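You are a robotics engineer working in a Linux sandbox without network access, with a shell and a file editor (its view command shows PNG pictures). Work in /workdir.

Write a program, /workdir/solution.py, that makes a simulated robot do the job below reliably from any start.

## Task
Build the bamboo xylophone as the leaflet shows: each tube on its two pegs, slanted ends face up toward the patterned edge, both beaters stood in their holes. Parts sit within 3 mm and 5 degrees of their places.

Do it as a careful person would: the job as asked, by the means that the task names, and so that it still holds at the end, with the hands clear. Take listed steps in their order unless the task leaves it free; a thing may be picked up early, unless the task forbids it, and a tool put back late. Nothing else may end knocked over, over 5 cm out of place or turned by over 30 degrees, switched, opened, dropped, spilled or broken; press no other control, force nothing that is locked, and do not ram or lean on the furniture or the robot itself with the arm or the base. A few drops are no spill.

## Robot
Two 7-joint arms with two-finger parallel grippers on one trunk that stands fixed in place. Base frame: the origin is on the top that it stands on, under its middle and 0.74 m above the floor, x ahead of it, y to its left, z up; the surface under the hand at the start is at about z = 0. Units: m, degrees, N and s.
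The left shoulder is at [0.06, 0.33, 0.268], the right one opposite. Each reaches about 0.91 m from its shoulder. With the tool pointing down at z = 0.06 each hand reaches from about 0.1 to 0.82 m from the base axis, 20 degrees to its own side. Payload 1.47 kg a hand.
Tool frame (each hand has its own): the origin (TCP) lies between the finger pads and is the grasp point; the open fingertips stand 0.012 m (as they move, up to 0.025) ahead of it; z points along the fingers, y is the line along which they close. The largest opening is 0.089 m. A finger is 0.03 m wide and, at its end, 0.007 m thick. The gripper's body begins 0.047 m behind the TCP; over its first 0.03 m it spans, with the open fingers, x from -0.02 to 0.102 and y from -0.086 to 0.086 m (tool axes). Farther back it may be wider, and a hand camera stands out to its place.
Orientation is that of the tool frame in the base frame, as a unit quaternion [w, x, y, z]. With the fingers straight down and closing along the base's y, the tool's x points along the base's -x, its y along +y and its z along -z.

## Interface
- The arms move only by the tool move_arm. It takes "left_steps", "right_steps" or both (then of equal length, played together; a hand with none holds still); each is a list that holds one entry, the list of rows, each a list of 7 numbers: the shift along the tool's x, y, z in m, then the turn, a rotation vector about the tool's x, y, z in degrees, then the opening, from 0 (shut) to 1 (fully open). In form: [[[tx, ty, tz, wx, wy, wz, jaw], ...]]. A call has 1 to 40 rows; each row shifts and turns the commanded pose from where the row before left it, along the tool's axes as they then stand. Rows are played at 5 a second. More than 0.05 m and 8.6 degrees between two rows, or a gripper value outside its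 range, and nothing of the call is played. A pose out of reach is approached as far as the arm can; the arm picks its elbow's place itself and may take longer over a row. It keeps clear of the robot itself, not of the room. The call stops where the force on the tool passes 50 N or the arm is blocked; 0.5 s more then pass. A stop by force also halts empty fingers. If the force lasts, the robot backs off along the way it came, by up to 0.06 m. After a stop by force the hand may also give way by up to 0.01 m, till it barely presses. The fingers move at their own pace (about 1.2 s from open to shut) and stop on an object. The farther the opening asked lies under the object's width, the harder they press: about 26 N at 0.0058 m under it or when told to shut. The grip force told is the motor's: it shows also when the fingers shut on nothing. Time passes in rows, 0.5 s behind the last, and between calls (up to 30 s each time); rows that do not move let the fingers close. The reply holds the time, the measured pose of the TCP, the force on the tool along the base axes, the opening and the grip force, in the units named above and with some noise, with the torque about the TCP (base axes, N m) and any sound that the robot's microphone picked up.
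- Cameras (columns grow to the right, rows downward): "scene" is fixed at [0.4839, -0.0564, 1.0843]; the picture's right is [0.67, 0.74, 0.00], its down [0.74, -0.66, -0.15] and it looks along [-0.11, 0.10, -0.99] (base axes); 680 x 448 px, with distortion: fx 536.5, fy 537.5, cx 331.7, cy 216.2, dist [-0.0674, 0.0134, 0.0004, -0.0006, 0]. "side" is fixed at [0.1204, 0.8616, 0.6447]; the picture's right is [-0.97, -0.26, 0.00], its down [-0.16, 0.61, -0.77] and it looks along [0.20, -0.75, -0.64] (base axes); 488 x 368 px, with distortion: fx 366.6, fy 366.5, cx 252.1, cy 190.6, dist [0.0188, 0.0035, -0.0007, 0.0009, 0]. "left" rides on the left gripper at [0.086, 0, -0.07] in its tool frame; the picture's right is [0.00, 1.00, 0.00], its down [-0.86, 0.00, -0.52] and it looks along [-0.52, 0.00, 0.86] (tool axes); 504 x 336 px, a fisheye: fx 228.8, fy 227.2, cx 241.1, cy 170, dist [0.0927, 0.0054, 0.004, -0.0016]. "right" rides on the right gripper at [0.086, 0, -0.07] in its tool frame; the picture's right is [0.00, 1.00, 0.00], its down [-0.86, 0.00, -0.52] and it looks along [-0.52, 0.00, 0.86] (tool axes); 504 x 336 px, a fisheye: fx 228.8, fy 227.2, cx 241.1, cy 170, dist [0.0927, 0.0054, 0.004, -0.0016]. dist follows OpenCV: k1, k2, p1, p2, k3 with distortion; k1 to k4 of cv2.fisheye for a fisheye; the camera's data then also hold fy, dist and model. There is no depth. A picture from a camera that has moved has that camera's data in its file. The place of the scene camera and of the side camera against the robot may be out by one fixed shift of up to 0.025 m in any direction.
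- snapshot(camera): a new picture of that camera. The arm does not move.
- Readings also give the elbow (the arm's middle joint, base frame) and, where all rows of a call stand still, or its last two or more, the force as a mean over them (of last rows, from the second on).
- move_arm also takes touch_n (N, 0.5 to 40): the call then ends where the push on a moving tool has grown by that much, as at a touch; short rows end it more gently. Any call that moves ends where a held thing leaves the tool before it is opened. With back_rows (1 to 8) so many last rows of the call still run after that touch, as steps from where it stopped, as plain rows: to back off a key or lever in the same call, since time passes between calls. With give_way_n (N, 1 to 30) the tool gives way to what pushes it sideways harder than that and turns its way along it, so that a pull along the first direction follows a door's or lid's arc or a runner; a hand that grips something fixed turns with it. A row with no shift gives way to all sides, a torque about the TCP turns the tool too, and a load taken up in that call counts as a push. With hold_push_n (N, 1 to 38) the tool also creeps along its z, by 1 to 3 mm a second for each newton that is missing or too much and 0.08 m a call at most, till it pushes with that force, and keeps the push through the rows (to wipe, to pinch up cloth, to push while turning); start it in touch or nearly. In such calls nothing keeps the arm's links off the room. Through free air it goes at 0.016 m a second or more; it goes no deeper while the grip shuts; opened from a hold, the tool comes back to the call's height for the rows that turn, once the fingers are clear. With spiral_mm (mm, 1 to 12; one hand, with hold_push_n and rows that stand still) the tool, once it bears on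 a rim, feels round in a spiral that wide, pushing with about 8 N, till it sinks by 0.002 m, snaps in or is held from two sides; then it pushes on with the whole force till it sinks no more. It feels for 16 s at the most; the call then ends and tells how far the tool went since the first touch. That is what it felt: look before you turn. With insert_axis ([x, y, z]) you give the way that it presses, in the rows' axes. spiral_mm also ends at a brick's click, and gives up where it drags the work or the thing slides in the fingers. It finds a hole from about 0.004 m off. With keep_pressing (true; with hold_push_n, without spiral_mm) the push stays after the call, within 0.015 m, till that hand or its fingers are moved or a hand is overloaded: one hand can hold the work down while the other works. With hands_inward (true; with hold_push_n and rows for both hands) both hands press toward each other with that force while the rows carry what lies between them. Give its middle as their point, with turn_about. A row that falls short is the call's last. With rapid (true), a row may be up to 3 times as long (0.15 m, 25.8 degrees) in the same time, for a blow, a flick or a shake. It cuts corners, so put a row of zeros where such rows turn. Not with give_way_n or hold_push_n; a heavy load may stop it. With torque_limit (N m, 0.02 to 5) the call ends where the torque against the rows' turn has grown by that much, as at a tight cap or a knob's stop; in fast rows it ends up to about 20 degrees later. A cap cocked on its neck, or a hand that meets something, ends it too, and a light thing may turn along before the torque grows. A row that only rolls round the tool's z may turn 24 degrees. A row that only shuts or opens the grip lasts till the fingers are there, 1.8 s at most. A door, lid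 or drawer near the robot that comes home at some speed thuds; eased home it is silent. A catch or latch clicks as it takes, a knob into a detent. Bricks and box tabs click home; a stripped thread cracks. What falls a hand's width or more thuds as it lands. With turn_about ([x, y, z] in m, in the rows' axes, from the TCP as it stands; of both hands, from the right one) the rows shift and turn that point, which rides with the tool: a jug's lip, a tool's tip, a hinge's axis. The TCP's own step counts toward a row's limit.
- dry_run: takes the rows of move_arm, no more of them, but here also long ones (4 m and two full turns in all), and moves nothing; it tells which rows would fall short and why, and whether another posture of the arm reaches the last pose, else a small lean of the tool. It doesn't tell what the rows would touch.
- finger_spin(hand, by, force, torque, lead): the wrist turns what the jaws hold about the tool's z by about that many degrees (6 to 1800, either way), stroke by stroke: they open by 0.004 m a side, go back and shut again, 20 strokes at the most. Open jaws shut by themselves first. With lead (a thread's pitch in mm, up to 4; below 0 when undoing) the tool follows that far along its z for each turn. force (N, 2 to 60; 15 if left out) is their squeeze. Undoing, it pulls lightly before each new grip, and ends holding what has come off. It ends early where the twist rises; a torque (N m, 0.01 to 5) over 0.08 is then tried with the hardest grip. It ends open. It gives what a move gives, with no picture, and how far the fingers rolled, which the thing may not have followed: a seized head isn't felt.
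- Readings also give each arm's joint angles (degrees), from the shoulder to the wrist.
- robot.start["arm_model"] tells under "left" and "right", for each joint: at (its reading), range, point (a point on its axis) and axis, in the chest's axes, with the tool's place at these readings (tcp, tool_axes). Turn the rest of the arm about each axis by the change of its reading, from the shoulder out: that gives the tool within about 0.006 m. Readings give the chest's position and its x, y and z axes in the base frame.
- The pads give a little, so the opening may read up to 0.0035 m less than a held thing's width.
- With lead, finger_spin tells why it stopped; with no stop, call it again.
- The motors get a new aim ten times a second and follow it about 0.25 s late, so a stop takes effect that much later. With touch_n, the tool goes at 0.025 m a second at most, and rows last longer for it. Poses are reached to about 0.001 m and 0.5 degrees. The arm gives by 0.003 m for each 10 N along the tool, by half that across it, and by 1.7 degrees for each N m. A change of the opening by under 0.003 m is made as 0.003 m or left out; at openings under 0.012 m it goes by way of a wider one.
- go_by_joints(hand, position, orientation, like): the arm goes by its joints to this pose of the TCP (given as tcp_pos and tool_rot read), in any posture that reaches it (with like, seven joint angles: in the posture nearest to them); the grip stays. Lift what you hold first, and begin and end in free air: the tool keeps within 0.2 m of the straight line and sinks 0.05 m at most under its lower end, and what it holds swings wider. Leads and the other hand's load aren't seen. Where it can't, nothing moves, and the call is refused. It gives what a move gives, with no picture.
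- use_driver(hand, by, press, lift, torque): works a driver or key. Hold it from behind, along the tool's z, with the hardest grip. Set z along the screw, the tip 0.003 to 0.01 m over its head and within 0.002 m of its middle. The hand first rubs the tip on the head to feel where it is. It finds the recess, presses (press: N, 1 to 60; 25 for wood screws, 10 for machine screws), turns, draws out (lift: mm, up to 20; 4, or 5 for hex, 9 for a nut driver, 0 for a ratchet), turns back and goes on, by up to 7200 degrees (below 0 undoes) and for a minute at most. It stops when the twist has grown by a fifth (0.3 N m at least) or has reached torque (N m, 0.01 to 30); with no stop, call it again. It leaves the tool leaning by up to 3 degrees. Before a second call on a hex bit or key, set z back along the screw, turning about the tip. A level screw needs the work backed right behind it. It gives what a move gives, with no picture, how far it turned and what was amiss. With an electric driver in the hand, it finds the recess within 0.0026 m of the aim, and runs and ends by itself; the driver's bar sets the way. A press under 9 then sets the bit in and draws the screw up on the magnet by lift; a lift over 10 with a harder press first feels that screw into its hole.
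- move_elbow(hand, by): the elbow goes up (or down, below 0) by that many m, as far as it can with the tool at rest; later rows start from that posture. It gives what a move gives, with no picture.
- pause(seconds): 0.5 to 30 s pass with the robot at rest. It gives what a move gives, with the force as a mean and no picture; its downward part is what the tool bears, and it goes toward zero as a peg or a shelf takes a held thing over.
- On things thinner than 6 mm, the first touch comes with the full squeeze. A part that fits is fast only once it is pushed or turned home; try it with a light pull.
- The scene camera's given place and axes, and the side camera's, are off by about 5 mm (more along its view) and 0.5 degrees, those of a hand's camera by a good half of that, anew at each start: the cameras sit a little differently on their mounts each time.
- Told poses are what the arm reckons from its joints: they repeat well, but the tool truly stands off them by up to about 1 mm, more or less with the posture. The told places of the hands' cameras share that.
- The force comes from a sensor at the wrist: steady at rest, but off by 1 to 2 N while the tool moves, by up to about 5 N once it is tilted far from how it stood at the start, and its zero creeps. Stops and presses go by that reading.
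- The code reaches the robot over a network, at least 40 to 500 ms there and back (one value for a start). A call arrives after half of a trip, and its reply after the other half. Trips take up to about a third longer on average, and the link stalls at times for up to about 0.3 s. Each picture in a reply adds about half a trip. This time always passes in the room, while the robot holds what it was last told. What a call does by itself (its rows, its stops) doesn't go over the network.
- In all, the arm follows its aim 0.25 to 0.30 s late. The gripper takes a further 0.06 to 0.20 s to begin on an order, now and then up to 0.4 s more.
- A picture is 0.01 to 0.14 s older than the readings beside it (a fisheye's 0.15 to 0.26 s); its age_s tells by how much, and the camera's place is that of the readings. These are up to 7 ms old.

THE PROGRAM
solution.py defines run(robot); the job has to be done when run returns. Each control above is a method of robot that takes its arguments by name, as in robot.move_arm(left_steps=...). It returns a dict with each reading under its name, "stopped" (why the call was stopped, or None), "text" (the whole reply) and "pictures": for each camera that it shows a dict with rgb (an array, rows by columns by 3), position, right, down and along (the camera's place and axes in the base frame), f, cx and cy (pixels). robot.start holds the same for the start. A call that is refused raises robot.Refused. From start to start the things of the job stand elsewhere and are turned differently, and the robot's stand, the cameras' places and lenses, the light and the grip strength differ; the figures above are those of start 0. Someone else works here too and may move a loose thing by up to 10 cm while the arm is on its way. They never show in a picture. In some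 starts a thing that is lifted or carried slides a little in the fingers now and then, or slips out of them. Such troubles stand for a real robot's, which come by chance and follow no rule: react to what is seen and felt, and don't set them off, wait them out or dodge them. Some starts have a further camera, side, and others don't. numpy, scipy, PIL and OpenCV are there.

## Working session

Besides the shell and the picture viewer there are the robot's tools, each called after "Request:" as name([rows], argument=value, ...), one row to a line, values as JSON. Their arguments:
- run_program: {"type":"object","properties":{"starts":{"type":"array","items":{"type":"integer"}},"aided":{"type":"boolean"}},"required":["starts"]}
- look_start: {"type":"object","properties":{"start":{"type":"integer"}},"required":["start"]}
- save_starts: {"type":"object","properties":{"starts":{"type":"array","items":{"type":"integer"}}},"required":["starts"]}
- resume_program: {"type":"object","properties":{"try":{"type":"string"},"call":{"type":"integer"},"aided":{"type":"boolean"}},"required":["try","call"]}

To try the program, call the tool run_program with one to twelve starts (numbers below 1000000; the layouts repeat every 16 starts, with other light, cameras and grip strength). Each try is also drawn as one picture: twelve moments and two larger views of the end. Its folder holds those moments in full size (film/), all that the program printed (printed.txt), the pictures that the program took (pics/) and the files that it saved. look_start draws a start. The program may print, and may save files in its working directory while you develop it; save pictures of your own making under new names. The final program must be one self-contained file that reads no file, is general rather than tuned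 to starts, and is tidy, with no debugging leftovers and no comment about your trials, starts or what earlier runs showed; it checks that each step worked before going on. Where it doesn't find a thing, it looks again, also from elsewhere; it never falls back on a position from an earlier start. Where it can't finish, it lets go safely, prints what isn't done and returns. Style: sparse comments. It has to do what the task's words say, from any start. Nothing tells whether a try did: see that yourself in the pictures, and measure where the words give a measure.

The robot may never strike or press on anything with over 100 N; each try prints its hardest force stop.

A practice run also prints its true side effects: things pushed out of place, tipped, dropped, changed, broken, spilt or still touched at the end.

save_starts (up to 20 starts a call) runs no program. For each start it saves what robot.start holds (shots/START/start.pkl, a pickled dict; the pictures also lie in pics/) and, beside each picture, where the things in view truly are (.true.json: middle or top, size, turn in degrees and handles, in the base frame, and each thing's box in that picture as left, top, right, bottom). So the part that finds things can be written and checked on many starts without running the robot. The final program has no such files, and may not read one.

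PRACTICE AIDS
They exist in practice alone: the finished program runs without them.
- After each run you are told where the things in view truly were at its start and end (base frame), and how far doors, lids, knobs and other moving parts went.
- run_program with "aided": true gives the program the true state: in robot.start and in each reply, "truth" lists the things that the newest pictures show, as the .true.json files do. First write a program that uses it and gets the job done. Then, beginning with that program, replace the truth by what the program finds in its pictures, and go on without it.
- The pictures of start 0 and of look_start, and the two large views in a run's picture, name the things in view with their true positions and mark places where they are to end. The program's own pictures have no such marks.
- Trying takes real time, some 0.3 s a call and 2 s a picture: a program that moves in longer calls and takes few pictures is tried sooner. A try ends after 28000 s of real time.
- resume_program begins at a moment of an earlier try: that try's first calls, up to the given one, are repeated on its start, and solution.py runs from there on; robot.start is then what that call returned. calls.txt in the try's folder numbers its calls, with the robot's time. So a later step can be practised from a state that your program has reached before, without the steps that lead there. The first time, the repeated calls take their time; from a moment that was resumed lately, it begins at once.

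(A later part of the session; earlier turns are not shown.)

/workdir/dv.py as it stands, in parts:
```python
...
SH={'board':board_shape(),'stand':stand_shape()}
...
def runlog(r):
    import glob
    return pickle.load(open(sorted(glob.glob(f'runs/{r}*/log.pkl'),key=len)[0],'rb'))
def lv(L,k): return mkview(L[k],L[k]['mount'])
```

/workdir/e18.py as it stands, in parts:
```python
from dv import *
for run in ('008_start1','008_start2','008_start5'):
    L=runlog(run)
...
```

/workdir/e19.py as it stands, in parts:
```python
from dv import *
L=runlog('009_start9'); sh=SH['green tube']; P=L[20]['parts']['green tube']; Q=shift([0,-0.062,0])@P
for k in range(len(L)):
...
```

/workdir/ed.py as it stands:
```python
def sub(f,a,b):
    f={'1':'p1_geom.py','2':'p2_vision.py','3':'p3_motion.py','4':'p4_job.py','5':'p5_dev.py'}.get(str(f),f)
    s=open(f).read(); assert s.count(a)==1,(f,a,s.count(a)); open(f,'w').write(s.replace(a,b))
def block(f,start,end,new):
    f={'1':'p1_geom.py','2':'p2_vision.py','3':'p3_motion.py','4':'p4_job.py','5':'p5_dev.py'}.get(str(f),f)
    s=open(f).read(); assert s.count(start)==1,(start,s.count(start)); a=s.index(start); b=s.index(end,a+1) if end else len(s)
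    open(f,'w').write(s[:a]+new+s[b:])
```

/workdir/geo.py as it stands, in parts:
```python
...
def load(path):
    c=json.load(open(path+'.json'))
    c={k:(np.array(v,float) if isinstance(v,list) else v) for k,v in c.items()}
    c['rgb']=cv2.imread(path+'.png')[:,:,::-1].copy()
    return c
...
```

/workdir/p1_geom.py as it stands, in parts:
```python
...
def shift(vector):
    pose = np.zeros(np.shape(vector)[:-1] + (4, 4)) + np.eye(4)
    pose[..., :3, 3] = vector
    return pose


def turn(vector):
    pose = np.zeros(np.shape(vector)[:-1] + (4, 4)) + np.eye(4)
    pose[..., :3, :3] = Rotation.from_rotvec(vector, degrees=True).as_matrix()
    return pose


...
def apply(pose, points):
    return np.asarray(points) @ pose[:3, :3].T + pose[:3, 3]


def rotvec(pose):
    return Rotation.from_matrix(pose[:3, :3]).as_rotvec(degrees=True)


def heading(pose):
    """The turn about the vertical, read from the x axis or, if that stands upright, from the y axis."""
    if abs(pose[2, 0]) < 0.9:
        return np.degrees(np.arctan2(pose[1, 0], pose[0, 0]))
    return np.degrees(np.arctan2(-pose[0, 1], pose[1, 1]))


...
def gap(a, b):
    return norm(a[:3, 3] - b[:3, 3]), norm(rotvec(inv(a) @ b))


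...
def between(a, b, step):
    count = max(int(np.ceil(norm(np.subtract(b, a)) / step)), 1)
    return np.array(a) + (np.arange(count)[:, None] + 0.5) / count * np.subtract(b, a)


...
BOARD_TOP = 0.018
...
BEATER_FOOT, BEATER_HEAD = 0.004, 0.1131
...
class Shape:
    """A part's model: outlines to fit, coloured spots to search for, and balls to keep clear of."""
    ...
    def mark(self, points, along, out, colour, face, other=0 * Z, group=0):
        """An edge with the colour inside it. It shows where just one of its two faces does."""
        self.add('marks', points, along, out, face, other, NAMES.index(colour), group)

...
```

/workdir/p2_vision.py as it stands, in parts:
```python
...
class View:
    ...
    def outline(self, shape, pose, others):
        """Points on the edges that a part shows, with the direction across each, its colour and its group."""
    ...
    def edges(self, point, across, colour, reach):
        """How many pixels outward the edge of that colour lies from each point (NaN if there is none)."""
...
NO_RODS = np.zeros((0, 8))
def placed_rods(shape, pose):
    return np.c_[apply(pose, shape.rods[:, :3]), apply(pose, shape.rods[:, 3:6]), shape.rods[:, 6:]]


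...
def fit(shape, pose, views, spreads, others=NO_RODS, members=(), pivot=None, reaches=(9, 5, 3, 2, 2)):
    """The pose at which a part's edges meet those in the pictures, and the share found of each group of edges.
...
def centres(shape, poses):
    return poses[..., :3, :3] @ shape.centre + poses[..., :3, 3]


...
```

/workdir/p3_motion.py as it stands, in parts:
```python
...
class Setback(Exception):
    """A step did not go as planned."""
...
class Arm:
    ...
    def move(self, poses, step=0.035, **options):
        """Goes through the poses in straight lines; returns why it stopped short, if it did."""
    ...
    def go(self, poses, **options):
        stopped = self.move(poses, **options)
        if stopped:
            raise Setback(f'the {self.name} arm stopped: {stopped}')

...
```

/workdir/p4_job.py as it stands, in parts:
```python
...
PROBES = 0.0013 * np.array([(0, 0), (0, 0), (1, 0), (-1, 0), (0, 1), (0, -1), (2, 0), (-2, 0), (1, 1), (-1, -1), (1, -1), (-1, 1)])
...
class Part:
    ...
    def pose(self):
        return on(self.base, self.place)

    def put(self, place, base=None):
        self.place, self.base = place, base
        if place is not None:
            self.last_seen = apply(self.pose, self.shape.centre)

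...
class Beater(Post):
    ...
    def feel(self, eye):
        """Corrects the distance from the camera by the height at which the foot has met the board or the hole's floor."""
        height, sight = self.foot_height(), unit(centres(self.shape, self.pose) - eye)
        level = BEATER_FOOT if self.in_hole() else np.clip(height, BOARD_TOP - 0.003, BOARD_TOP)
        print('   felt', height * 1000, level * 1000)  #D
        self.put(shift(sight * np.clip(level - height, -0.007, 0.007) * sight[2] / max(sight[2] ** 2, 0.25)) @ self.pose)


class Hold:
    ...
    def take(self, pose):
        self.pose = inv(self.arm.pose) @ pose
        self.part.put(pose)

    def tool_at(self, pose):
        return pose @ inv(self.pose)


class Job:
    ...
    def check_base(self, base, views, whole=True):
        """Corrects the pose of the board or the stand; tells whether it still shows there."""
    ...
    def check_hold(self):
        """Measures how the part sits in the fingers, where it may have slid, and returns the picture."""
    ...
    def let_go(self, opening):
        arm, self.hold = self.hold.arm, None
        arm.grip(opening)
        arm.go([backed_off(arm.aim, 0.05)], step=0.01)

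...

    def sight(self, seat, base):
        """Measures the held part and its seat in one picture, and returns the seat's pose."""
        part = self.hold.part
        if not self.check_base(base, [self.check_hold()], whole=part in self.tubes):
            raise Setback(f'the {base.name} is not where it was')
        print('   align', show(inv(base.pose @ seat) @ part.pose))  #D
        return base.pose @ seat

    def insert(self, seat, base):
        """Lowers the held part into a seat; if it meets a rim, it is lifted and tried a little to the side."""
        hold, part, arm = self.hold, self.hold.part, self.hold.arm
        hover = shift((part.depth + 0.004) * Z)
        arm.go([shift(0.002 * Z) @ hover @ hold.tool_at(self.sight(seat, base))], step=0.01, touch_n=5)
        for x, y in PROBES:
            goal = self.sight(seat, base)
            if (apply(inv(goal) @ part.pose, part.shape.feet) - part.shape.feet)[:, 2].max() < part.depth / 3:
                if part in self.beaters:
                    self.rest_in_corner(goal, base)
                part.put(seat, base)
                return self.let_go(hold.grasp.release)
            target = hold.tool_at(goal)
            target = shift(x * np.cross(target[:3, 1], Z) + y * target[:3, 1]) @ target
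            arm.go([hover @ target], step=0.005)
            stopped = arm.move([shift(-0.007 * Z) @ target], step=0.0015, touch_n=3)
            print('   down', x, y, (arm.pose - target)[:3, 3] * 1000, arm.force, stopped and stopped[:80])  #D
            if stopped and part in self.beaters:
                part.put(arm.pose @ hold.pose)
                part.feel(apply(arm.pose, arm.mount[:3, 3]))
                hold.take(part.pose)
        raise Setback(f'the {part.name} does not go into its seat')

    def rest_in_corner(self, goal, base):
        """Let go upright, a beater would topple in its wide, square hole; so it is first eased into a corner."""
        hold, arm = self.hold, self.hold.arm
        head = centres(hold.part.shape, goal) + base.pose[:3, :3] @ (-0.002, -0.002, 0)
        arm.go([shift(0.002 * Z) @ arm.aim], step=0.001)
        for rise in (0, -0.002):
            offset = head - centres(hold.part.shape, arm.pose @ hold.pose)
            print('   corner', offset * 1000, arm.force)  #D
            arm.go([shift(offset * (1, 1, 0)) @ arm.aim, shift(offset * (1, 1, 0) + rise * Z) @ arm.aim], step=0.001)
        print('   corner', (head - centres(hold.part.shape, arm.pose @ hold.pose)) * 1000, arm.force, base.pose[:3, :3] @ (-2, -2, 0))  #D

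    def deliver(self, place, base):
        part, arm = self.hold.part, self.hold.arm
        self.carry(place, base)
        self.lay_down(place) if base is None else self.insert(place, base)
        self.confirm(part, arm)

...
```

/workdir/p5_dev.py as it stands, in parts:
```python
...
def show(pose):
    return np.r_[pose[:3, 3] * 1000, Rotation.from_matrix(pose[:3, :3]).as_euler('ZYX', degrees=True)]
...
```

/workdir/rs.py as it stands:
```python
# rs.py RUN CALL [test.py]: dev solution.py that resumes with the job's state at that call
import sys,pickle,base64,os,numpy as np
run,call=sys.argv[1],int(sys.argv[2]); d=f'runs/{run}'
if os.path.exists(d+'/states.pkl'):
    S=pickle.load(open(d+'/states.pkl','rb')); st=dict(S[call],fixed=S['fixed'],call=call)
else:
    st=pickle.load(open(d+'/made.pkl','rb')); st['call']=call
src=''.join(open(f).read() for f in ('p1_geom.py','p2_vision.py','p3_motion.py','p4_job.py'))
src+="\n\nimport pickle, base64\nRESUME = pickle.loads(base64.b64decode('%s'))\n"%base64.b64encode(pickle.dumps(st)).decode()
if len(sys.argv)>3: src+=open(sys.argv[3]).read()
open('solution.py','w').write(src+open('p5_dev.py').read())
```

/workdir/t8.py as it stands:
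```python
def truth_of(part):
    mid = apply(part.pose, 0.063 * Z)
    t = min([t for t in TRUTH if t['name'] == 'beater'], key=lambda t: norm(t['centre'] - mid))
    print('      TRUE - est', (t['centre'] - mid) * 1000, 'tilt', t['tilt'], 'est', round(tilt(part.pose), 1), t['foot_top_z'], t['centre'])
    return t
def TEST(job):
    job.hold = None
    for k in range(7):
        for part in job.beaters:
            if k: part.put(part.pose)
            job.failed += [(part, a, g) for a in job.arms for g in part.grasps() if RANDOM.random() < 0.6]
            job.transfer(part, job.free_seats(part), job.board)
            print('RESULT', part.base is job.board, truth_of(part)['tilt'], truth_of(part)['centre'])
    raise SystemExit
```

View /workdir/v/o.png

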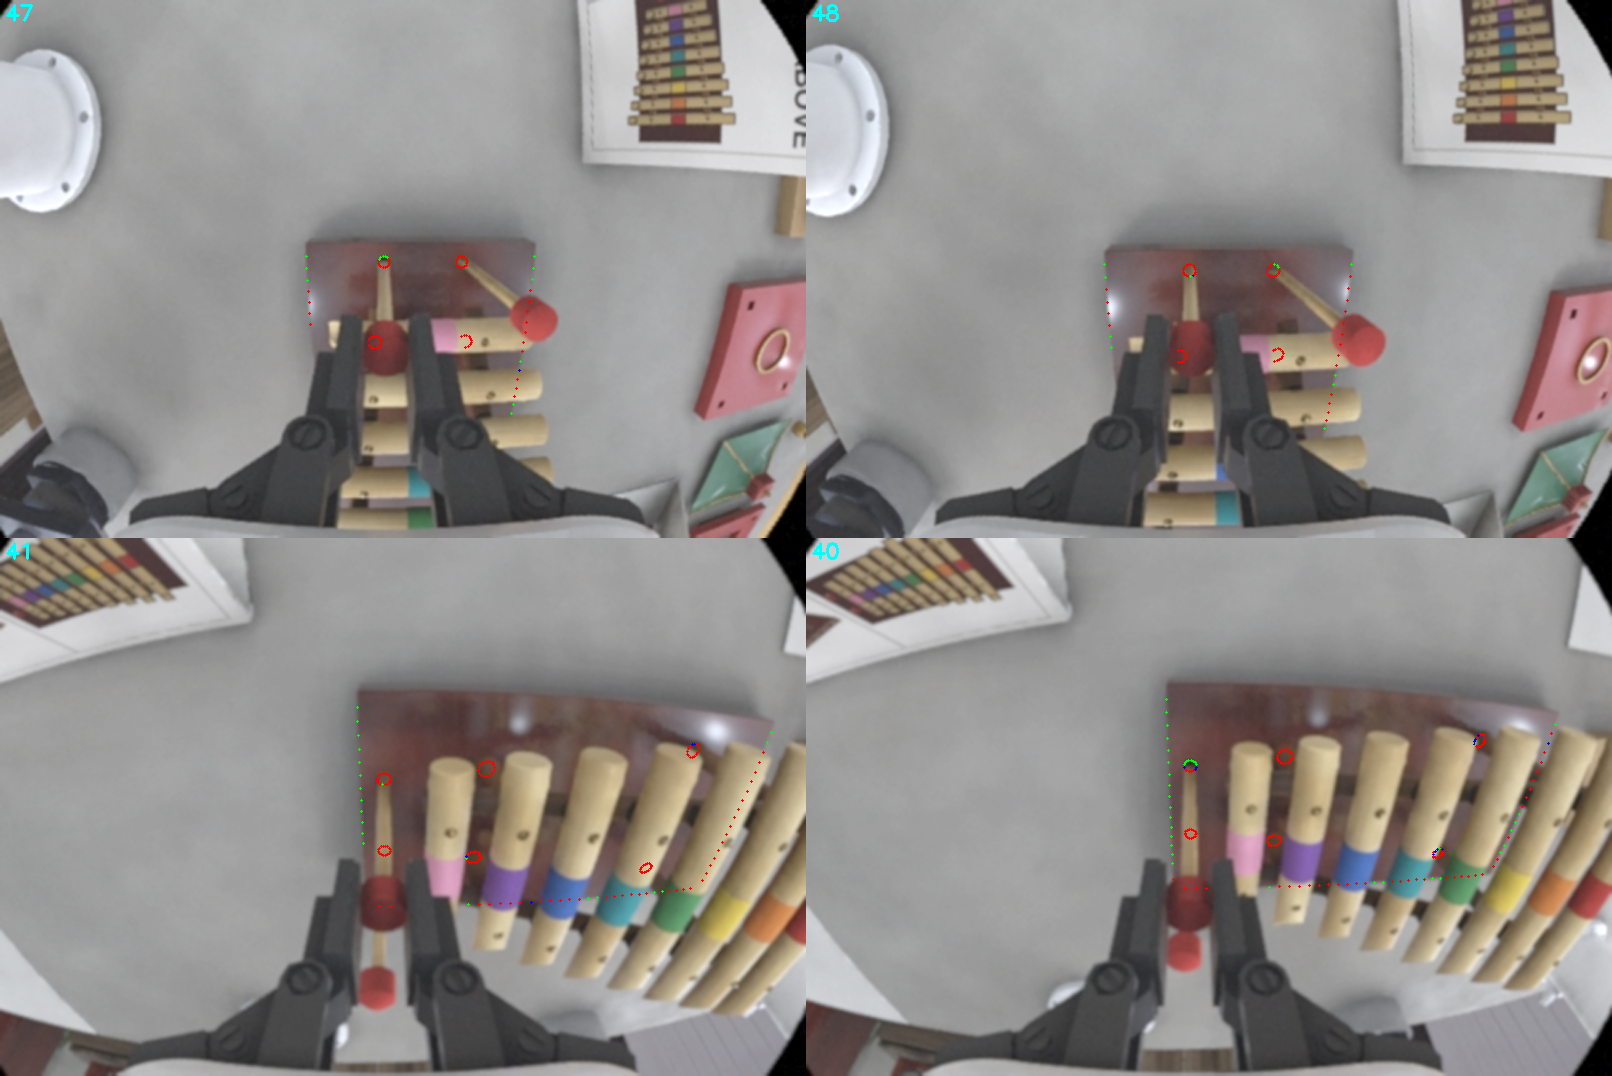

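```bash
cd /workdir && cat > e29.py <<'E'
from dv import *
import sys
def bottom(half_x, half_y, colour):
    s=Shape(0*Z,colour)
    for out, along, far, half in ((X, Y, half_x, half_y), (Y, X, half_y, half_x)):
        for side in (1,-1):
            middle=side*far*out
            edge=between(middle-(half-0.005)*along, middle+(half-0.005)*along,0.008)
            s.mark(edge,along,side*out-Z,colour,side*out,-Z)
    return s
B=bottom(0.14,0.075,'board'); S=bottom(0.125,0.0425,'bamboo')
for r in ['009_start1','009_start3','009_start9','012_start10','012_start11','008_start2']:
    L=runlog(r)
    for name,sh in (('board',B),('stand',S)):
        res=[]
        for k in range(20,len(L)-1):
            P=L[k+1]['parts']
            if P[name] is None: continue
            v=lv(L,k)
            rods=np.vstack([NO_RODS]+[placed_rods(SH[n],p) for n,p in P.items() if p is not None])
            pt,N,C,G=v.outline(sh,P[name],rods)
            if len(pt)<8: continue
            d=norm(pt-v.eye,axis=1); m=d<0.3
            if m.sum()<8: continue
            off,px=v.edges(pt[m],N[m],C[m],2)
            res.append((np.isfinite(off).mean(),np.nanmedian(off) if np.isfinite(off).any() else np.nan,np.nanmedian(off*px*1000) if np.isfinite(off).any() else np.nan))
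        res=np.array(res); print(r,name,len(res),'found',np.percentile(res[:,0],[10,50]),'px',np.nanpercentile(res[:,1],[10,50,90]),'mm',np.nanpercentile(res[:,2],[10,50,90]))
E
python3 e29.py
```

```text
009_start1 board 45 found [0.  0.5] px [-1.55 -1.09  0.11] mm [-1.56 -1.08  0.1 ]
009_start1 stand 14 found [0.   0.21] px [-1.22 -1.13 -0.76] mm [-1.43 -1.28 -0.72]
009_start3 board 47 found [0.07 0.45] px [-1.54 -0.96  0.11] mm [-1.51 -0.93  0.12]
009_start3 stand 17 found [0.25 0.56] px [-1.6  -0.98 -0.5 ] mm [-1.7  -1.04 -0.58]
009_start9 board 13 found [0.03 0.25] px [-1.72 -1.53 -0.57] mm [-1.65 -1.58 -0.36]
009_start9 stand 5 found [0.39 0.5 ] px [-1.01 -0.88 -0.62] mm [-1.08 -0.92 -0.7 ]
012_start10 board 57 found [0.   0.54] px [-1.49 -0.95  0.18] mm [-1.72 -0.9   0.21]
012_start10 stand 11 found [0.71 1.  ] px [-0.86 -0.44 -0.08] mm [-0.71 -0.51 -0.1 ]
012_start11 board 56 found [0.06 0.32] px [-1.61 -0.85 -0.03] mm [-1.7  -0.83 -0.03]
012_start11 stand 21 found [0.1 0.5] px [-1.13 -0.48 -0.2 ] mm [-1.42 -0.54 -0.23]
008_start2 board 26 found [0.   0.73] px [-1.3  -0.72  0.1 ] mm [-1.52 -0.74  0.09]
008_start2 stand 6 found [0.68 0.79] px [-0.85 -0.59 -0.16] mm [-1.01 -0.64 -0.13]
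```

```bash
cd /workdir && cat > e30.py <<'E'
from dv import *
import sys
def flat(pose): return shift(pose[:3, 3] * (1, 1, 0)) @ turn(Z * heading(pose))
ON_TABLE = (4, 4, 0.5, 0.12, 0.12, 2)
for r in sys.argv[1:]:
    L=runlog(r); out=[]
    for k in range(len(L)-1):
        P=L[k+1]['parts']; Bs=L[k]['bases']
        if L[k]['holding'] is None: continue
        T=shift(L[k]['pose'][L[k]['name']][0]); T[:3,:3]=L[k]['pose'][L[k]['name']][1]
        held=T@L[k]['holding']
        n=min([n for n in P if P[n] is not None and n not in('board','stand')],key=lambda n:gap(P[n],held)[0])
        if not n.startswith('beater') and not n.startswith('trestle'): continue
        loc=inv(P['board'])@held
        if not(0.01<loc[2,3]<0.025 and abs(loc[0,3])<0.14 and abs(loc[1,3])<0.06): continue
        v=lv(L,k); b=flat(L[k]['parts']['board'])
        mem=[m for m in P if Bs[m]=='board' and m!=n]
        rods=lambda ex: np.vstack([NO_RODS]+[placed_rods(SH[m],held if m==n else p) for m,p in P.items() if p is not None and m not in ex])
        a,fa=fit(SH['board'],b,[v],ON_TABLE,rods([]),reaches=(6,4,2,2))
        w,fw=fit(SH['board'],b,[v],ON_TABLE,rods(mem),[(SH[m],inv(L[k]['parts']['board'])@L[k]['parts'][m]) for m in mem],reaches=(6,4,2,2))
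        foot=loc[:3,3]*(1,1,0)+BOARD_TOP*Z
        d=(inv(b)@(w-a))[:3]@np.r_[foot,1]*1000
        out.append(d); print(r,k,n,L[k]['name'],'whole-alone at hole',d,'found',fa[:2],fw[:2])
    print('mean',np.mean(out,0),'sd',np.std(out,0))
E
python3 e30.py 021 020 012_start10 012_start11 009_start3 2>&1 | tail -50
```

```text
021 4 beater 1 right whole-alone at hole [ 0.73 -0.3   0.61] found [0.7  0.77] [0.79 0.69]
021 5 beater 1 right whole-alone at hole [ 0.47 -0.33  0.69] found [0.82 0.11] [0.81 0.2 ]
021 12 beater 2 right whole-alone at hole [ 0.62 -0.38  0.29] found [0.57 0.77] [0.73 0.3 ]
021 19 beater 1 left whole-alone at hole [ 0.1  -0.02  0.82] found [0.88 0.64] [0.82 0.53]
021 26 beater 2 left whole-alone at hole [ 0.19 -0.01  0.65] found [0.73 0.71] [0.73 0.48]
021 33 beater 1 left whole-alone at hole [ 0.15 -0.05  0.78] found [0.84 0.79] [0.77 0.32]
021 40 beater 2 left whole-alone at hole [0.1  0.26 0.62] found [0.72 0.62] [0.75 0.45]
021 47 beater 1 right whole-alone at hole [ 0.53 -0.35  0.71] found [0.5  0.28] [0.77 0.24]
mean [ 0.36 -0.15  0.65] sd [0.24 0.21 0.15]
020 4 beater 1 right whole-alone at hole [ 0.67 -0.4   0.65] found [0.69 0.77] [0.8  0.75]
020 5 beater 1 right whole-alone at hole [ 0.72 -0.26  0.72] found [0.82 0.7 ] [0.81 0.64]
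020 36 beater 2 right whole-alone at hole [-0.17  0.33  0.91] found [0.57 0.73] [0.78 0.67]
020 55 beater 1 left whole-alone at hole [ 0.09 -0.5   0.42] found [0.5  0.61] [0.76 0.4 ]
020 62 beater 2 left whole-alone at hole [0.11 0.25 0.53] found [0.75 0.69] [0.74 0.88]
020 81 beater 1 left whole-alone at hole [0.17 0.04 0.74] found [0.8  0.69] [0.82 0.3 ]
020 100 beater 2 left whole-alone at hole [-0.02 -0.27  0.51] found [0.85 0.  ] [0.78 0.11]
020 123 beater 1 right whole-alone at hole [ 0.15 -0.01  0.59] found [0.52 0.75] [0.76 0.53]
020 130 beater 2 left whole-alone at hole [0.78 0.08 0.26] found [0.75 0.42] [0.82 0.74]
020 145 beater 1 left whole-alone at hole [ 0.16 -0.21  0.67] found [0.84 0.77] [0.82 0.38]
020 152 beater 2 left whole-alone at hole [0.5  0.16 0.11] found [0.8  0.46] [0.79 0.77]
020 159 beater 1 left whole-alone at hole [-0.06  0.29  0.66] found [0.88 0.69] [0.82 0.84]
020 166 beater 2 left whole-alone at hole [-0.58 -0.6   0.74] found [0.75 0.42] [0.82 0.81]
020 197 beater 1 right whole-alone at hole [0.33 0.05 0.63] found [0.88 0.69] [0.82 0.53]
020 216 beater 2 right whole-alone at hole [0.32 0.15 0.54] found [0.72 0.58] [0.81 0.82]
mean [ 0.21 -0.06  0.58] sd [0.35 0.29 0.19]
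012_start10 20 trestle 1 right whole-alone at hole [0. 0. 0.] found [0.92 0.91] [0.92 0.91]
012_start10 27 trestle 2 right whole-alone at hole [-0.42 -0.13 -0.1 ] found [0.93 0.  ] [0.8  0.69]
012_start10 130 beater 1 right whole-alone at hole [-0.68  0.14  0.42] found [0.85 0.67] [0.86 0.62]
012_start10 131 beater 1 right whole-alone at hole [-0.64  0.77  0.38] found [0.86 0.  ] [0.88 0.  ]
012_start10 138 beater 2 right whole-alone at hole [ 0.28 -0.04 -0.51] found [0.5  0.79] [0.73 0.48]
mean [-0.29  0.15  0.04] sd [0.37 0.32 0.34]
012_start11 20 trestle 1 right whole-alone at hole [0. 0. 0.] found [0.95 0.91] [0.95 0.91]
012_start11 27 trestle 2 left whole-alone at hole [ 0.17 -0.06  0.29] found [0.83 0.  ] [0.78 0.68]
012_start11 124 beater 1 right whole-alone at hole [ 0.55 -0.39  0.73] found [0.85 0.83] [0.88 0.7 ]
012_start11 131 beater 2 right whole-alone at hole [0.88 0.22 0.1 ] found [0.51 0.77] [0.81 0.78]
012_start11 132 beater 2 right whole-alone at hole [1.11 0.29 0.17] found [0.56 0.  ] [0.78 0.66]
mean [0.54 0.01 0.26] sd [0.42 0.24 0.26]
Traceback (most recent call last):
  File "/workdir/e30.py", line 8, in <module>
    P=L[k+1]['parts']; Bs=L[k]['bases']
                          ~~~~^^^^^^^^^
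KeyError: 'bases'
```

```bash
cd /workdir && python3 - <<'E'
from ed import *
block(4,"    def sight(self, seat, base):","    def deliver(self, place, base):",'''    def sight(self, seat, base):
        """Measures the held part and its seat in one picture, and returns the seat's pose."""
        part, views = self.hold.part, [self.check_hold()]
        if not (part not in self.tubes and self.check_base(base, views, whole=False) or self.check_base(base, views)):
            raise Setback(f'the {base.name} is not where it was')
        print('   align', show(inv(base.pose @ seat) @ part.pose))  #D
        return base.pose @ seat

    def insert(self, seat, base):
        """Lowers the held part into a seat; if it meets a rim, it is lifted and tried a little to the side."""
        hold, part, arm = self.hold, self.hold.part, self.hold.arm
        hover, goal = shift((part.depth + 0.004) * Z), self.sight(seat, base)
        for x, y in PROBES:
            arm.go([shift(0.002 * Z) @ hover @ hold.tool_at(goal)], step=0.01, touch_n=5)
            goal = self.sight(seat, base)
            target = hold.tool_at(goal)
            target = shift(x * np.cross(target[:3, 1], Z) + y * target[:3, 1]) @ target
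            arm.go([hover @ target], step=0.005)
            stopped = arm.move([shift(-0.007 * Z) @ target], step=0.0015, touch_n=3)
            print('   down', x, y, (arm.pose - target)[:3, 3] * 1000, arm.force, stopped and stopped[:80])  #D
            if stopped and part in self.beaters:
                part.put(arm.pose @ hold.pose)
                part.feel(apply(arm.pose, arm.mount[:3, 3]))
                hold.take(part.pose)
            self.check_hold()
            print('   is at', show(inv(goal) @ part.pose))  #D
            if (apply(inv(goal) @ part.pose, part.shape.feet) - part.shape.feet)[:, 2].max() < part.depth / 3:
                if part in self.beaters:
                    self.rest_in_corner(goal, base)
                part.put(seat, base)
                return self.let_go(hold.grasp.release)
            arm.go([shift((part.depth / 2) * Z) @ arm.aim], step=0.005)
        raise Setback(f'the {part.name} does not go into its seat')

    def rest_in_corner(self, goal, base):
        """Let go upright, a beater would topple in its wide, square hole; so it is first eased into a corner."""
        hold, arm = self.hold, self.hold.arm
        corner, foot = base.pose[:3, :3] @ (-1, -1, 0), apply(goal, BEATER_FOOT * Z)
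        head = centres(hold.part.shape, goal) + 0.002 * corner
        swing = np.degrees(np.cross(Z, head - 0.003 * corner - centres(hold.part.shape, hold.part.pose)) / (BEATER_HEAD - BEATER_FOOT))
        lifted = shift(0.002 * Z) @ arm.aim
        arm.go([lifted, shift(foot + 0.003 * corner) @ turn(swing) @ shift(-foot) @ lifted], step=0.001)
        offset = (head - centres(hold.part.shape, arm.pose @ hold.pose)) * (1, 1, 0)
        print('   corner', swing, offset * 1000, arm.force)  #D
        arm.go([shift(offset - 0.002 * Z) @ arm.aim], step=0.001)
        print('   corner', (head - centres(hold.part.shape, arm.pose @ hold.pose)) * 1000, arm.force, corner)  #D

''')
E
python3 rs.py 012_start11 542 t8.py
```

```text
(no output)
```

Request:
resume_program(try="012_start11", call=542, aided=true)

```text
start 11: the program ran to its end; ended at 1815 s after 495 calls; force stops 0; side effects: none; picture: runs/022_start11/film.png
truly, at the start (base frame, m): xylophone board middle [0.341, 0.082, 0.009], turned -93.0 degrees; trestle middle [0.329, -0.261, 0.07], turned -89.0 degrees; beater middle [0.328, -0.137, 0.063], turned -89.0 degrees; trestle middle [0.377, -0.26, 0.07], turned -89.0 degrees; beater middle [0.376, -0.136, 0.063], turned -89.0 degrees; pink banded bamboo tube middle [0.391, 0.4, 0.009], turned -73.0 degrees; purple banded bamboo tube middle [0.212, -0.229, 0.009], turned 79.0 degrees; blue banded bamboo tube middle [0.543, 0.11, 0.009], turned -162.0 degrees; teal banded bamboo tube middle [0.35, 0.53, 0.009], turned -167.0 degrees; green banded bamboo tube middle [0.169, -0.077, 0.009], turned -21.0 degrees; yellow banded bamboo tube middle [0.169, 0.119, 0.009], turned -148.0 degrees; orange banded bamboo tube middle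 [0.285, 0.273, 0.009], turned 91.0 degrees; red banded bamboo tube middle [0.229, 0.329, 0.009], turned -101.0 degrees; lantern leaflet middle [0.551, -0.28, 0.133], turned 90.0 degrees; trestle stand middle [0.352, -0.247, 0.009], turned -89.0 degrees; lantern roof middle [0.75, -0.08, 0.031], turned 90.0 degrees
truly, at the end (base frame, m): xylophone board middle [0.34, 0.083, 0.009], turned -93.0 degrees; trestle middle [0.3, 0.083, 0.07], turned -99.0 degrees; beater middle [0.37, 0.21, 0.063], turned -92.0 degrees; trestle middle [0.38, 0.079, 0.07], turned -86.0 degrees; beater middle [0.32, 0.213, 0.063], turned -48.0 degrees; pink banded bamboo tube middle [0.345, 0.18, 0.066], turned -92.0 degrees; purple banded bamboo tube middle [0.344, 0.152, 0.074], turned -92.0 degrees; blue banded bamboo tube middle [0.343, 0.124, 0.082], turned -92.0 degrees; teal banded bamboo tube middle [0.342, 0.097, 0.09], turned -92.0 degrees; green banded bamboo tube middle [0.34, 0.068, 0.098], turned -92.0 degrees; yellow banded bamboo tube middle [0.338, 0.041, 0.106], turned -92.0 degrees; orange banded bamboo tube middle [0.337, 0.013, 0.114], turned -93.0 degrees; red banded bamboo tube middle [0.336, -0.015, 0.122], turned -93.0 degrees; xylophone leaflet middle [0.559, 0.48, 0.133], turned -90.0 degrees; grooved post middle [0.715, 0.275, 0.073], turned 90.0 degrees; spindle middle [0.715, 0.235, 0.047], turned 90.0 degrees
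RESULT False 2 [0.321, 0.213, 0.063]
RESULT True 2 [0.371, 0.209, 0.063]
the beater 1 leans
RESULT False 3 [0.32, 0.212, 0.063]
the beater 2 leans
RESULT False 2 [0.371, 0.21, 0.063]
RESULT True 2 [0.32, 0.213, 0.063]
RESULT True 2 [0.37, 0.21, 0.063]
cpu 37 pics 98
```

```bash
cd /workdir && cat > cg.sh <<'E'
cat runs/$1*/dev.txt | sed 's/\[pic [^]]*\]//g' | cut -c1-170 | awk '/corner/{c++} /plan/{print substr($0,1,70); c=0} /corner/{print} /check|base/{if(c)print} /RESULT/{print}'
E
bash cg.sh 022
```

```text
   plan True right [  -0.    -0.    18.2 -135.     0.  -180. ] 0.04 [ 
   corner [ 0.93  1.46 -0.  ] [-0.6   1.02 -0.  ] [ 0.1 -2.1  1.2]
   corner [ 0.37 -0.08 -0.92] [ 0.3 -3.2  2.7] [-0.94  1.06  0.  ]
      base board [-0.   -0.52  0.23  0.02 -0.02 -0.01] [0.79 0.   0.  ]
   check beater 1 [-0.   -0.    0.   -0.01 -2.14  0.22] [0.67 0.89 0.  ] [-2.8   2.54 -0.07]
RESULT True 2 [0.322, 0.211, 0.063]
   plan True right [ -0.    0.   18.2 180.    0.  180. ] 0.07 [ 35.54 
   corner [ 1.28  0.74 -0.  ] [-0.51  0.02 -0.  ] [ 1.  -0.9  0.7]
   corner [ 0.37  0.07 -0.29] [ 1.9 -0.2  1.2] [-0.95  1.05  0.  ]
      base board [-0.    0.04  0.04 -0.03  0.01  0.01] [0.66 0.   0.  ]
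   check beater 2 [-0.   -0.    0.    0.02 -7.25 -0.35] [0.67 0.89 0.  ] [-8.04  9.86 -0.81]
RESULT False 8 [0.369, 0.212, 0.063]
   plan True left [  0.    0.   18.2  90.    0.  180. ] 0.3 [ 23.61 -3
   corner [ 0.41  0.56 -0.  ] [-0.56  0.48 -0.  ] [ 1.4 -1.2 -0.6]
   corner [ 0.36 -0.02 -0.75] [ 1.9 -1.6  1.3] [-0.94  1.05 -0.  ]
      base board [ 0.01 -0.26 -0.    0.07 -0.01 -0.02] [0.78 0.   0.  ]
   check beater 1 [-0.01  0.   -0.   -0.01 -2.16  0.59] [0.67 0.89 0.  ] [-3.31  2.14 -0.08]
RESULT True 2 [0.322, 0.211, 0.063]
   plan True left [  0.    0.   18.2  45.    0.  180. ] 0.04 [ 19.31 -
   corner [ 0.55 -0.08  0.  ] [-0.85  0.65 -0.  ] [ 0.6 -2.  -0.2]
   corner [ 0.82  0.05 -0.65] [ 0.8 -2.5  1.5] [-0.94  1.05 -0.  ]
      base board [ 0.36 -0.16  0.24 -0.15 -0.04 -0.02] [0.8  0.14 0.  ]
   check beater 2 [-0.    0.    0.   -0.02 -2.89  0.57] [0.67 0.89 0.  ] [-4.13  3.12 -0.13]
RESULT False 2 [0.371, 0.209, 0.063]
   plan True left [  0.    0.   18.2  90.    0.  180. ] 0.0 [ 23.94 -3
   corner [ 0.71  0.43 -0.  ] [-0.65  1.14 -0.  ] [ 1.4 -1.5  0. ]
   corner [ 0.07 -0.61 -0.76] [ 1.5 -2.5  1.9] [-0.94  1.05 -0.  ]
      base board [ 0.01 -0.42  0.03  0.07  0.   -0.01] [0.82 0.   0.  ]
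   check beater 1 [-0.    0.   -0.    0.   -2.69  0.09] [0.67 0.89 0.  ] [-3.27  3.41 -0.11]
RESULT False 2 [0.321, 0.212, 0.063]
   plan True left [  0.    0.   18.2  45.    0.  180. ] 0.01 [ 20.51 -
   corner [ 0.81  0.11 -0.  ] [ 0.1   0.69 -0.  ] [ 0.4 -1.6  0.3]
   corner [-0.1   0.22 -0.85] [ 0.2 -2.5  1.3] [-0.95  1.05 -0.  ]
      base board [ 0.28  0.88  0.19  0.08 -0.02 -0.02] [0.82 0.   0.  ]
   check beater 2 [ 0.   -0.    0.   -0.02 -2.44  0.72] [0.67 0.89 0.  ] [-3.81  2.33 -0.1 ]
RESULT False 2 [0.371, 0.209, 0.063]
   plan True right [  4.61  -4.61  21.22 135.   -15.   180.  ] 1.85 [ 
   corner [-0.1   0.69  0.  ] [-1.01 -0.22 -0.  ] [ 1.2 -1.3  1.3]
   corner [-0.07  0.08 -0.05] [ 1.6 -0.8  1.9] [-0.95  1.05 -0.  ]
      base board [-0.   -0.2  -0.04 -0.28 -0.01 -0.02] [0.65 0.   0.  ]
   check beater 1 [ 0.01  0.    0.   -0.03 -3.56  0.72] [0.67 0.89 0.  ] [-5.1   3.81 -0.2 ]
RESULT False 3 [0.32, 0.212, 0.063]
   plan True right [  0.    0.   18.2  90.    0.  180. ] 2.01 [63.62 1
   corner [ 0.57  0.52 -0.  ] [-0.75  1.68 -0.  ] [ 1.2 -1.6  1.5]
   corner [ 0.23 -0.46 -1.55] [ 1.6 -2.9  2.9] [-0.95  1.05 -0.  ]
      base board [ 0.    0.31  0.04  0.05  0.01 -0.  ] [0.56 0.   0.  ]
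   check beater 2 [ 0.    0.    0.    0.01 -3.62 -0.06] [0.67 0.89 0.  ] [-4.18  4.77 -0.2 ]
RESULT False 3 [0.371, 0.21, 0.063]
   plan True right [  0.    0.   18.2  90.    0.  180. ] 2.02 [65.83 1
   corner [ 0.87  0.07 -0.  ] [-0.08  1.34 -0.  ] [ 0.9 -2.   1.2]
   corner [-0.02 -0.04 -0.53] [ 1.4 -2.6  2.8] [-0.95  1.05  0.  ]
      base board [-0.   -0.33 -0.04  0.09 -0.01 -0.01] [0.78 0.   0.  ]
   check beater 1 [-0.    0.   -0.    0.02 -2.69 -0.43] [0.67 0.89 0.  ] [-2.62  4.   -0.11]
RESULT False 2 [0.321, 0.213, 0.063]
   plan True left [  6.52   0.    21.22 180.   -15.   180.  ] 2.12 [ 1
   corner [ 0.63  0.14 -0.  ] [-0.11  0.14 -0.  ] [ 1.5 -0.4  1. ]
   corner [ 0.45 -0.56 -0.41] [ 1.2 -0.6  1.4] [-0.95  1.05 -0.  ]
      base board [ 0.   -0.17  0.03 -0.17  0.01 -0.  ] [0.74 0.   0.  ]
   check beater 2 [ 0.   -0.    0.   -0.03 -1.66  1.59] [0.67 0.89 0.  ] [-2.63  3.05 -0.08]
RESULT True 2 [0.371, 0.209, 0.063]
   plan True left [  0.    0.   18.2  90.    0.  180. ] 2.07 [ 23.03 -
   corner [ 0.74  0.46 -0.  ] [-0.63  0.83 -0.  ] [ 1.5 -1.2  0.4]
   corner [ 0.42  0.15 -1.06] [ 2.  -1.4  2. ] [-0.95  1.05 -0.  ]
      base board [ 0.01  0.4  -0.06  0.08 -0.02 -0.02] [0.79 0.   0.  ]
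   check beater 1 [-0.    0.   -0.   -0.02 -2.97  0.66] [0.67 0.89 0.  ] [-4.35  3.09 -0.14]
RESULT False 3 [0.32, 0.212, 0.063]
   plan True left [  6.52   0.    21.22 180.   -15.   180.  ] 3.64 [ 2
   corner [ 0.38  0.64 -0.  ] [-0.54 -0.39 -0.  ] [ 1.6 -0.2  0.5]
   corner [ 0.23  0.28 -0.45] [2.1 0.4 1.5] [-0.95  1.05 -0.  ]
      base board [ 0.01 -0.01  0.04 -0.07  0.   -0.  ] [0.76 0.   0.  ]
   check beater 2 [ 0.   -0.    0.   -0.03 -2.11  1.46] [0.67 0.89 0.  ] [-2.37  3.82 -0.1 ]
RESULT False 2 [0.371, 0.21, 0.063]
   plan True right [  0.    0.   18.2  90.    0.  180. ] 2.32 [66.67 1
   corner [ 0.78  0.59 -0.  ] [-0.3  0.8 -0. ] [ 1.5 -1.9  1.5]
   corner [-0.53 -0.47  0.51] [ 1.2 -2.4  2.2] [-0.95  1.05  0.  ]
      base board [ 0.    0.05 -0.2   0.15 -0.04 -0.02] [0.81 0.   0.  ]
   check beater 1 [-0.    0.   -0.    0.01 -2.29 -0.18] [0.67 0.89 0.  ] [-2.48  3.2  -0.08]
RESULT True 2 [0.32, 0.213, 0.063]
   plan True right [ -0.    -6.52  21.22  90.   -15.   180.  ] 3.65 [ 
   corner [ 0.79  0.3  -0.  ] [-0.6   1.03 -0.  ] [ 0.1 -2.1  1.4]
   corner [0.44 0.12 0.09] [ 0.2 -2.6  1.8] [-0.95  1.04  0.  ]
      base board [ 0.08  0.06 -0.07 -0.18 -0.01  0.01] [0.76 0.   0.  ]
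   check beater 2 [-0.    0.    0.   -0.03 -1.57  1.78] [0.67 0.89 0.  ] [-2.99  2.9  -0.09]
RESULT True 2 [0.37, 0.21, 0.063]
```

```bash
cd /workdir && cat runs/022*/dev.txt | cut -c1-170 | awk '/plan/{n++} n==2' | tail -22; python3 - <<'E'
from dv import *
M=pickle.load(open('runs/022_start11/moves.pkl','rb'))
n=0
for i,(name,a,b,c,st,o) in enumerate(M):
    if o.get('touch_n')==3:
        n+=1
        if n in (1,2,3):
            for name,a,b,c,st,o in M[i:i+4]:
                f=lambda T: apply(T,[0,0,0.127])*1000
                print(n,name,'cmd',(b-a)[:3,3]*1000,rotvec(b@inv(a)),'err',(c-b)[:3,3]*1000,rotvec(c@inv(b)),'foot',f(c))
E
```

```text
   at pick [ 0.1   0.28  0.31 -0.3  -0.1   0.13] [ 0.  -0.3  1. ]
   gripped 0.016 [ 0.4 -0.4  0.9] [ 0.02 -0.53  0.16 -0.14 -0.02 -0.11]
   [pic 9 c596 t=1108]   held [-0.51 -0.08 -0.   -1.41  3.53  1.45] [0.13 0.8  0.22] 0.016
   [pic 10 c600 t=1120]   held [ 0.04 -0.12  0.    2.04 -3.61 -1.83] [0.76 0.79 0.67] 0.016
   base board [-0.1   0.34  0.07  0.2   0.01  0.  ] [0.65 0.84 0.  ]
   align [ 7.18  5.07 29.48 -0.59 -3.59  2.83]
   [pic 11 c603 t=1124]   held [ 0.02 -0.04 -0.    0.02  0.18 -0.02] [0.76 0.79 0.67] 0.016
   base board [-0.03  0.13 -0.07 -0.03 -0.   -0.01] [0.51 0.77 0.  ]
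   align [-0.33  0.12 20.23  0.21  0.24  0.07]
   down 0.0 0.0 [ 0.62 -0.28 -1.86] [ 0.5 -0.4  1.5] stopped in row 17 (right hand): the force on the tool changed by as much as was 
   felt 2.127815273475521 4.0
   [pic 12 c607 t=1132]   held [-0.08  0.33 -0.    0.01 -0.29 -0.01] [0.   0.79 0.  ] 0.016
   is at [-1.32  0.94  0.06  0.22 -0.01  0.18]
   corner [ 1.28  0.74 -0.  ] [-0.51  0.02 -0.  ] [ 1.  -0.9  0.7]
   corner [ 0.37  0.07 -0.29] [ 1.9 -0.2  1.2] [-0.95  1.05  0.  ]
   [pic 13 c613 t=1142]   base board [-0.    0.04  0.04 -0.03  0.01  0.01] [0.66 0.   0.  ]
   check beater 2 [-0.   -0.    0.    0.02 -7.25 -0.35] [0.67 0.89 0.  ] [-8.04  9.86 -0.81]
the beater 2 leans
      TRUE - est [-0.41 -0.31  0.35] tilt 8 est 7.3 [0.003, 0.122] [0.369, 0.212, 0.063]
      TRUE - est [-0.41 -0.31  0.35] tilt 8 est 7.3 [0.003, 0.122] [0.369, 0.212, 0.063]
RESULT False 8 [0.369, 0.212, 0.063]
   options 76 372
1 right cmd [  0.   0. -25.] [ 0.  0. -0.] err [-0.53  0.23  5.73] [-0.1  -0.14 -0.09] foot [322.75 210.14   2.1 ]
1 right cmd [0.42 1.09 1.98] [0.93 1.46 0.  ] err [ 0.68 -0.79  0.12] [-0.31  0.13  0.  ] foot [320.33 211.82   4.25]
1 right cmd [-0.6   1.02 -2.  ] [-0. -0.  0.] err [ 0.28 -0.71  0.72] [-0.32  0.01 -0.11] foot [319.58 212.91   2.84]
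1 right cmd [-0.04 -0.64 50.  ] [-0. -0.  0.] err [ 0.02 -0.27  0.12] [ 0.04  0.23 -0.  ] foot [318.8  213.48  52.26]
2 right cmd [  0.   0. -25.] [-0. -0. -0.] err [ 0.62 -0.28  5.14] [0.33 0.06 0.21] foot [372.89 207.08   1.81]
2 right cmd [-1.2   0.32  1.96] [1.28 0.74 0.  ] err [ 0.3   0.18 -0.16] [-0.59 -0.29 -0.26] foot [371.01 209.12   3.62]
2 right cmd [-0.51  0.02 -2.  ] [-0. -0.  0.] err [-0.09  0.06  0.24] [-0.38 -0.39 -0.16] foot [370.31 209.49   2.02]
2 right cmd [ 0.15  0.14 50.  ] [-0. -0.  0.] err [-0.64  0.12  0.34] [-0.4   0.13 -0.15] foot [368.78 209.63  52.14]
3 left cmd [  0.   0. -25.] [ 0. -0. -0.] err [0.4  0.11 7.78] [0.13 0.2  0.03] foot [325.03 209.89   4.41]
3 left cmd [-1.58  2.22  1.99] [0.41 0.56 0.  ] err [ 0.48 -0.42 -0.09] [-0.43 -0.19  0.  ] foot [323.13 211.65   6.3 ]
3 left cmd [-0.56  0.48 -2.  ] [-0.  0. -0.] err [ 0.04 -0.4   0.51] [-0.45 -0.45  0.  ] foot [322.69 212.1    4.9 ]
3 left cmd [ 0.18 -0.2  50.  ] [-0.  0. -0.] err [-0.64 -0.1  -0.69] [ 0.01 -0.39  0.  ] foot [322.07 213.24  53.71]
```

```bash
cd /workdir && python3 - <<'E'
from ed import *
sub(4,"goal) + 0.002 * corner","goal) + 0.0012 * corner")
sub(4,"head - 0.003 * corner","head - 0.0025 * corner")
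sub(4,"foot + 0.003 * corner","foot + 0.0025 * corner")
sub(4,"arm.go([shift(offset - 0.002 * Z) @ arm.aim], step=0.001)","arm.go([shift(offset - 0.0035 * Z) @ arm.aim], step=0.001)")
E
sed -i 's/range(7)/range(10)/' t8.py; python3 rs.py 012_start11 542 t8.py
```

```text
(no output)
```

Request:
resume_program(try="012_start11", call=542, aided=true)

```text
start 11: the program ran to its end; ended at 2146 s after 704 calls; force stops 0; side effects: none; picture: runs/023_start11/film.png
truly, at the start (base frame, m): xylophone board middle [0.341, 0.082, 0.009], turned -93.0 degrees; trestle middle [0.329, -0.261, 0.07], turned -89.0 degrees; beater middle [0.328, -0.137, 0.063], turned -89.0 degrees; trestle middle [0.377, -0.26, 0.07], turned -89.0 degrees; beater middle [0.376, -0.136, 0.063], turned -89.0 degrees; pink banded bamboo tube middle [0.391, 0.4, 0.009], turned -73.0 degrees; purple banded bamboo tube middle [0.212, -0.229, 0.009], turned 79.0 degrees; blue banded bamboo tube middle [0.543, 0.11, 0.009], turned -162.0 degrees; teal banded bamboo tube middle [0.35, 0.53, 0.009], turned -167.0 degrees; green banded bamboo tube middle [0.169, -0.077, 0.009], turned -21.0 degrees; yellow banded bamboo tube middle [0.169, 0.119, 0.009], turned -148.0 degrees; orange banded bamboo tube middle [0.285, 0.273, 0.009], turned 91.0 degrees; red banded bamboo tube middle [0.229, 0.329, 0.009], turned -101.0 degrees; lantern leaflet middle [0.551, -0.28, 0.133], turned 90.0 degrees; trestle stand middle [0.352, -0.247, 0.009], turned -89.0 degrees; lantern roof middle [0.75, -0.08, 0.031], turned 90.0 degrees
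truly, at the end (base frame, m): xylophone board middle [0.341, 0.082, 0.009], turned -93.0 degrees; trestle middle [0.301, 0.082, 0.07], turned -100.0 degrees; beater middle [0.373, 0.208, 0.063], turned -139.0 degrees; trestle middle [0.381, 0.079, 0.07], turned -86.0 degrees; beater middle [0.32, 0.211, 0.063], turned -48.0 degrees; pink banded bamboo tube middle [0.346, 0.18, 0.066], turned -92.0 degrees; purple banded bamboo tube middle [0.345, 0.151, 0.074], turned -92.0 degrees; blue banded bamboo tube middle [0.343, 0.124, 0.082], turned -92.0 degrees; teal banded bamboo tube middle [0.342, 0.096, 0.09], turned -93.0 degrees; green banded bamboo tube middle [0.341, 0.068, 0.098], turned -93.0 degrees; yellow banded bamboo tube middle [0.338, 0.04, 0.106], turned -93.0 degrees; orange banded bamboo tube middle [0.337, 0.012, 0.114], turned -93.0 degrees; red banded bamboo tube middle [0.337, -0.016, 0.122], turned -93.0 degrees; xylophone leaflet middle [0.559, 0.48, 0.133], turned -90.0 degrees; grooved post middle [0.715, 0.275, 0.073], turned 90.0 degrees; spindle middle [0.715, 0.235, 0.047], turned 90.0 degrees
RESULT True 2 [0.324, 0.212, 0.063]
RESULT True 0 [0.372, 0.208, 0.063]
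the beater 1 leans
RESULT False 2 [0.321, 0.212, 0.063]
RESULT True 1 [0.373, 0.207, 0.063]
the beater 1 leans
RESULT False 3 [0.32, 0.211, 0.063]
RESULT True 0 [0.373, 0.208, 0.063]
cpu 51 pics 140
```

```bash
cd /workdir && bash cg.sh 023 | grep -v -e base -e plan | cut -c1-130 | awk '/corner/{a=a" "substr($0,index($0,"] [")+2,45)} /check/{a=a" -> "substr($0,length($0)-19)} /RESULT/{print a, $2,$3; a=""}'
```

```text
 [-0.86  0.4  -0.  ] [ 0.2 -2.8  1.4] [ 0.4 -2.9  3.5] [-0.94  1.05  0.  ] ->  [-1.34  2.14 -0.03] True 1
 [-0.41 -0.04 -0.  ] [ 1.7 -0.2  0. ] [ 1.7 -0.1  3.7] [-0.95  1.05  0.  ] ->  [-5.43  5.26 -0.28] False 4
 [-0.17  0.86 -0.  ] [ 1.1 -0.7  0.2] [ 1.4 -1.9  2.8] [-0.94  1.05 -0.  ] ->  [-3.04  1.96 -0.07] True 2
 [ 0.18  0.1  -0.  ] [ 0.3 -1.2  0.4] [-0.6 -1.1  3.2] [-0.95  1.05 -0.  ] ->  [ 0.09 -0.35 -0.  ] True 1
 [-0.29  0.34 -0.  ] [ 0.3 -1.4  0.3] [ 0.4 -1.6  2.7] [-0.94  1.05 -0.  ] ->  [-0.35  2.97 -0.05] True 2
 [ 0.4  -0.08 -0.  ] [ 0.6 -1.1  0.1] [-0.6 -1.1  4.6] [-0.95  1.05 -0.  ] ->  [ 0.73  0.66 -0.  ] True 1
 [-0.89  0.24 -0.  ] [ 0.6 -1.2  0.8] [ 1.2 -1.3  4.4] [-0.95  1.05 -0.  ] ->  [-2.64  3.   -0.08] True 2
 [-0.96  1.16 -0.  ] [ 0.8 -1.8  1.2] [ 1.4 -2.4  3.7] [-0.95  1.05 -0.  ] ->  [-2.6   3.09 -0.08] True 2
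 [-0.46  0.9  -0.  ] [ 0.7 -1.3  1.8] [ 0.  -2.5  4.3] [-0.95  1.05 -0.  ] ->  [-0.07  0.21 -0.  ] True 0
 [-0.65  0.55 -0.  ] [ 0.6 -1.1  1.7] [ 0.2 -1.5  3.5] [-0.95  1.05  0.  ] ->  [-1.84  1.97 -0.04] True 2
 [ 0.04  0.88 -0.  ] [ 1.6 -1.4  0.7] [ 0.8 -3.2  4.5] [-0.95  1.05 -0.  ] ->  [ 0.68  3.57 -0.07] True 2
 [-0.46  1.24 -0.  ] [ 0.4 -1.3  1.1] [-0.2 -2.3  3.4] [-0.94  1.05  0.  ] ->  [ 7.05  2.41 -0.28] False 4
 [-0.44  0.83 -0.  ] [ 0.8 -2.   1.3] [ 0.5 -2.9  4.1] [-0.95  1.05  0.  ] ->  [-1.99  2.66 -0.05] True 2
 [ 0.22  1.24 -0.  ] [ 0.6 -1.5  1.3] [-0.5 -2.4  4.6] [-0.95  1.05  0.  ] ->  [ 0.11 -0.52 -0.  ] True 1
 [-0.67  0.75 -0.  ] [ 1.  -1.7  1.4] [ 0.7 -2.2  4. ] [-0.95  1.05  0.  ] ->  [ 1.53  2.71 -0.05] True 2
 [ 0.16  1.44 -0.  ] [ 0.5 -0.9  1.1] [-0.3 -2.5  3.9] [-0.95  1.05 -0.  ] ->  [-0.38  0.47 -0.  ] True 0
 [-1.11  1.13 -0.  ] [ 0.8 -2.3  1.7] [ 1.7 -3.1  3.8] [-0.95  1.05  0.  ] ->  [-2.45  3.82 -0.1 ] False 2
 [-0.58  0.57 -0.  ] [ 0.1 -2.   1.5] [ 0.2 -2.5  3.8] [-0.94  1.05 -0.  ] ->  [ 0.49 -0.79 -0.  ] True 1
 [ 0.67  0.15 -0.  ] [ 0.2 -1.6  0.6] [-1.1 -0.7  3.5] [-0.95  1.05  0.  ] ->  [-5.06  1.69 -0.14] False 3
 [-0.35  0.17 -0.  ] [ 1.4 -0.3  0.5] [ 0.1 -0.6  4.9] [-0.94  1.05 -0.  ] ->  [-0.01  0.23 -0.  ] True 0
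```

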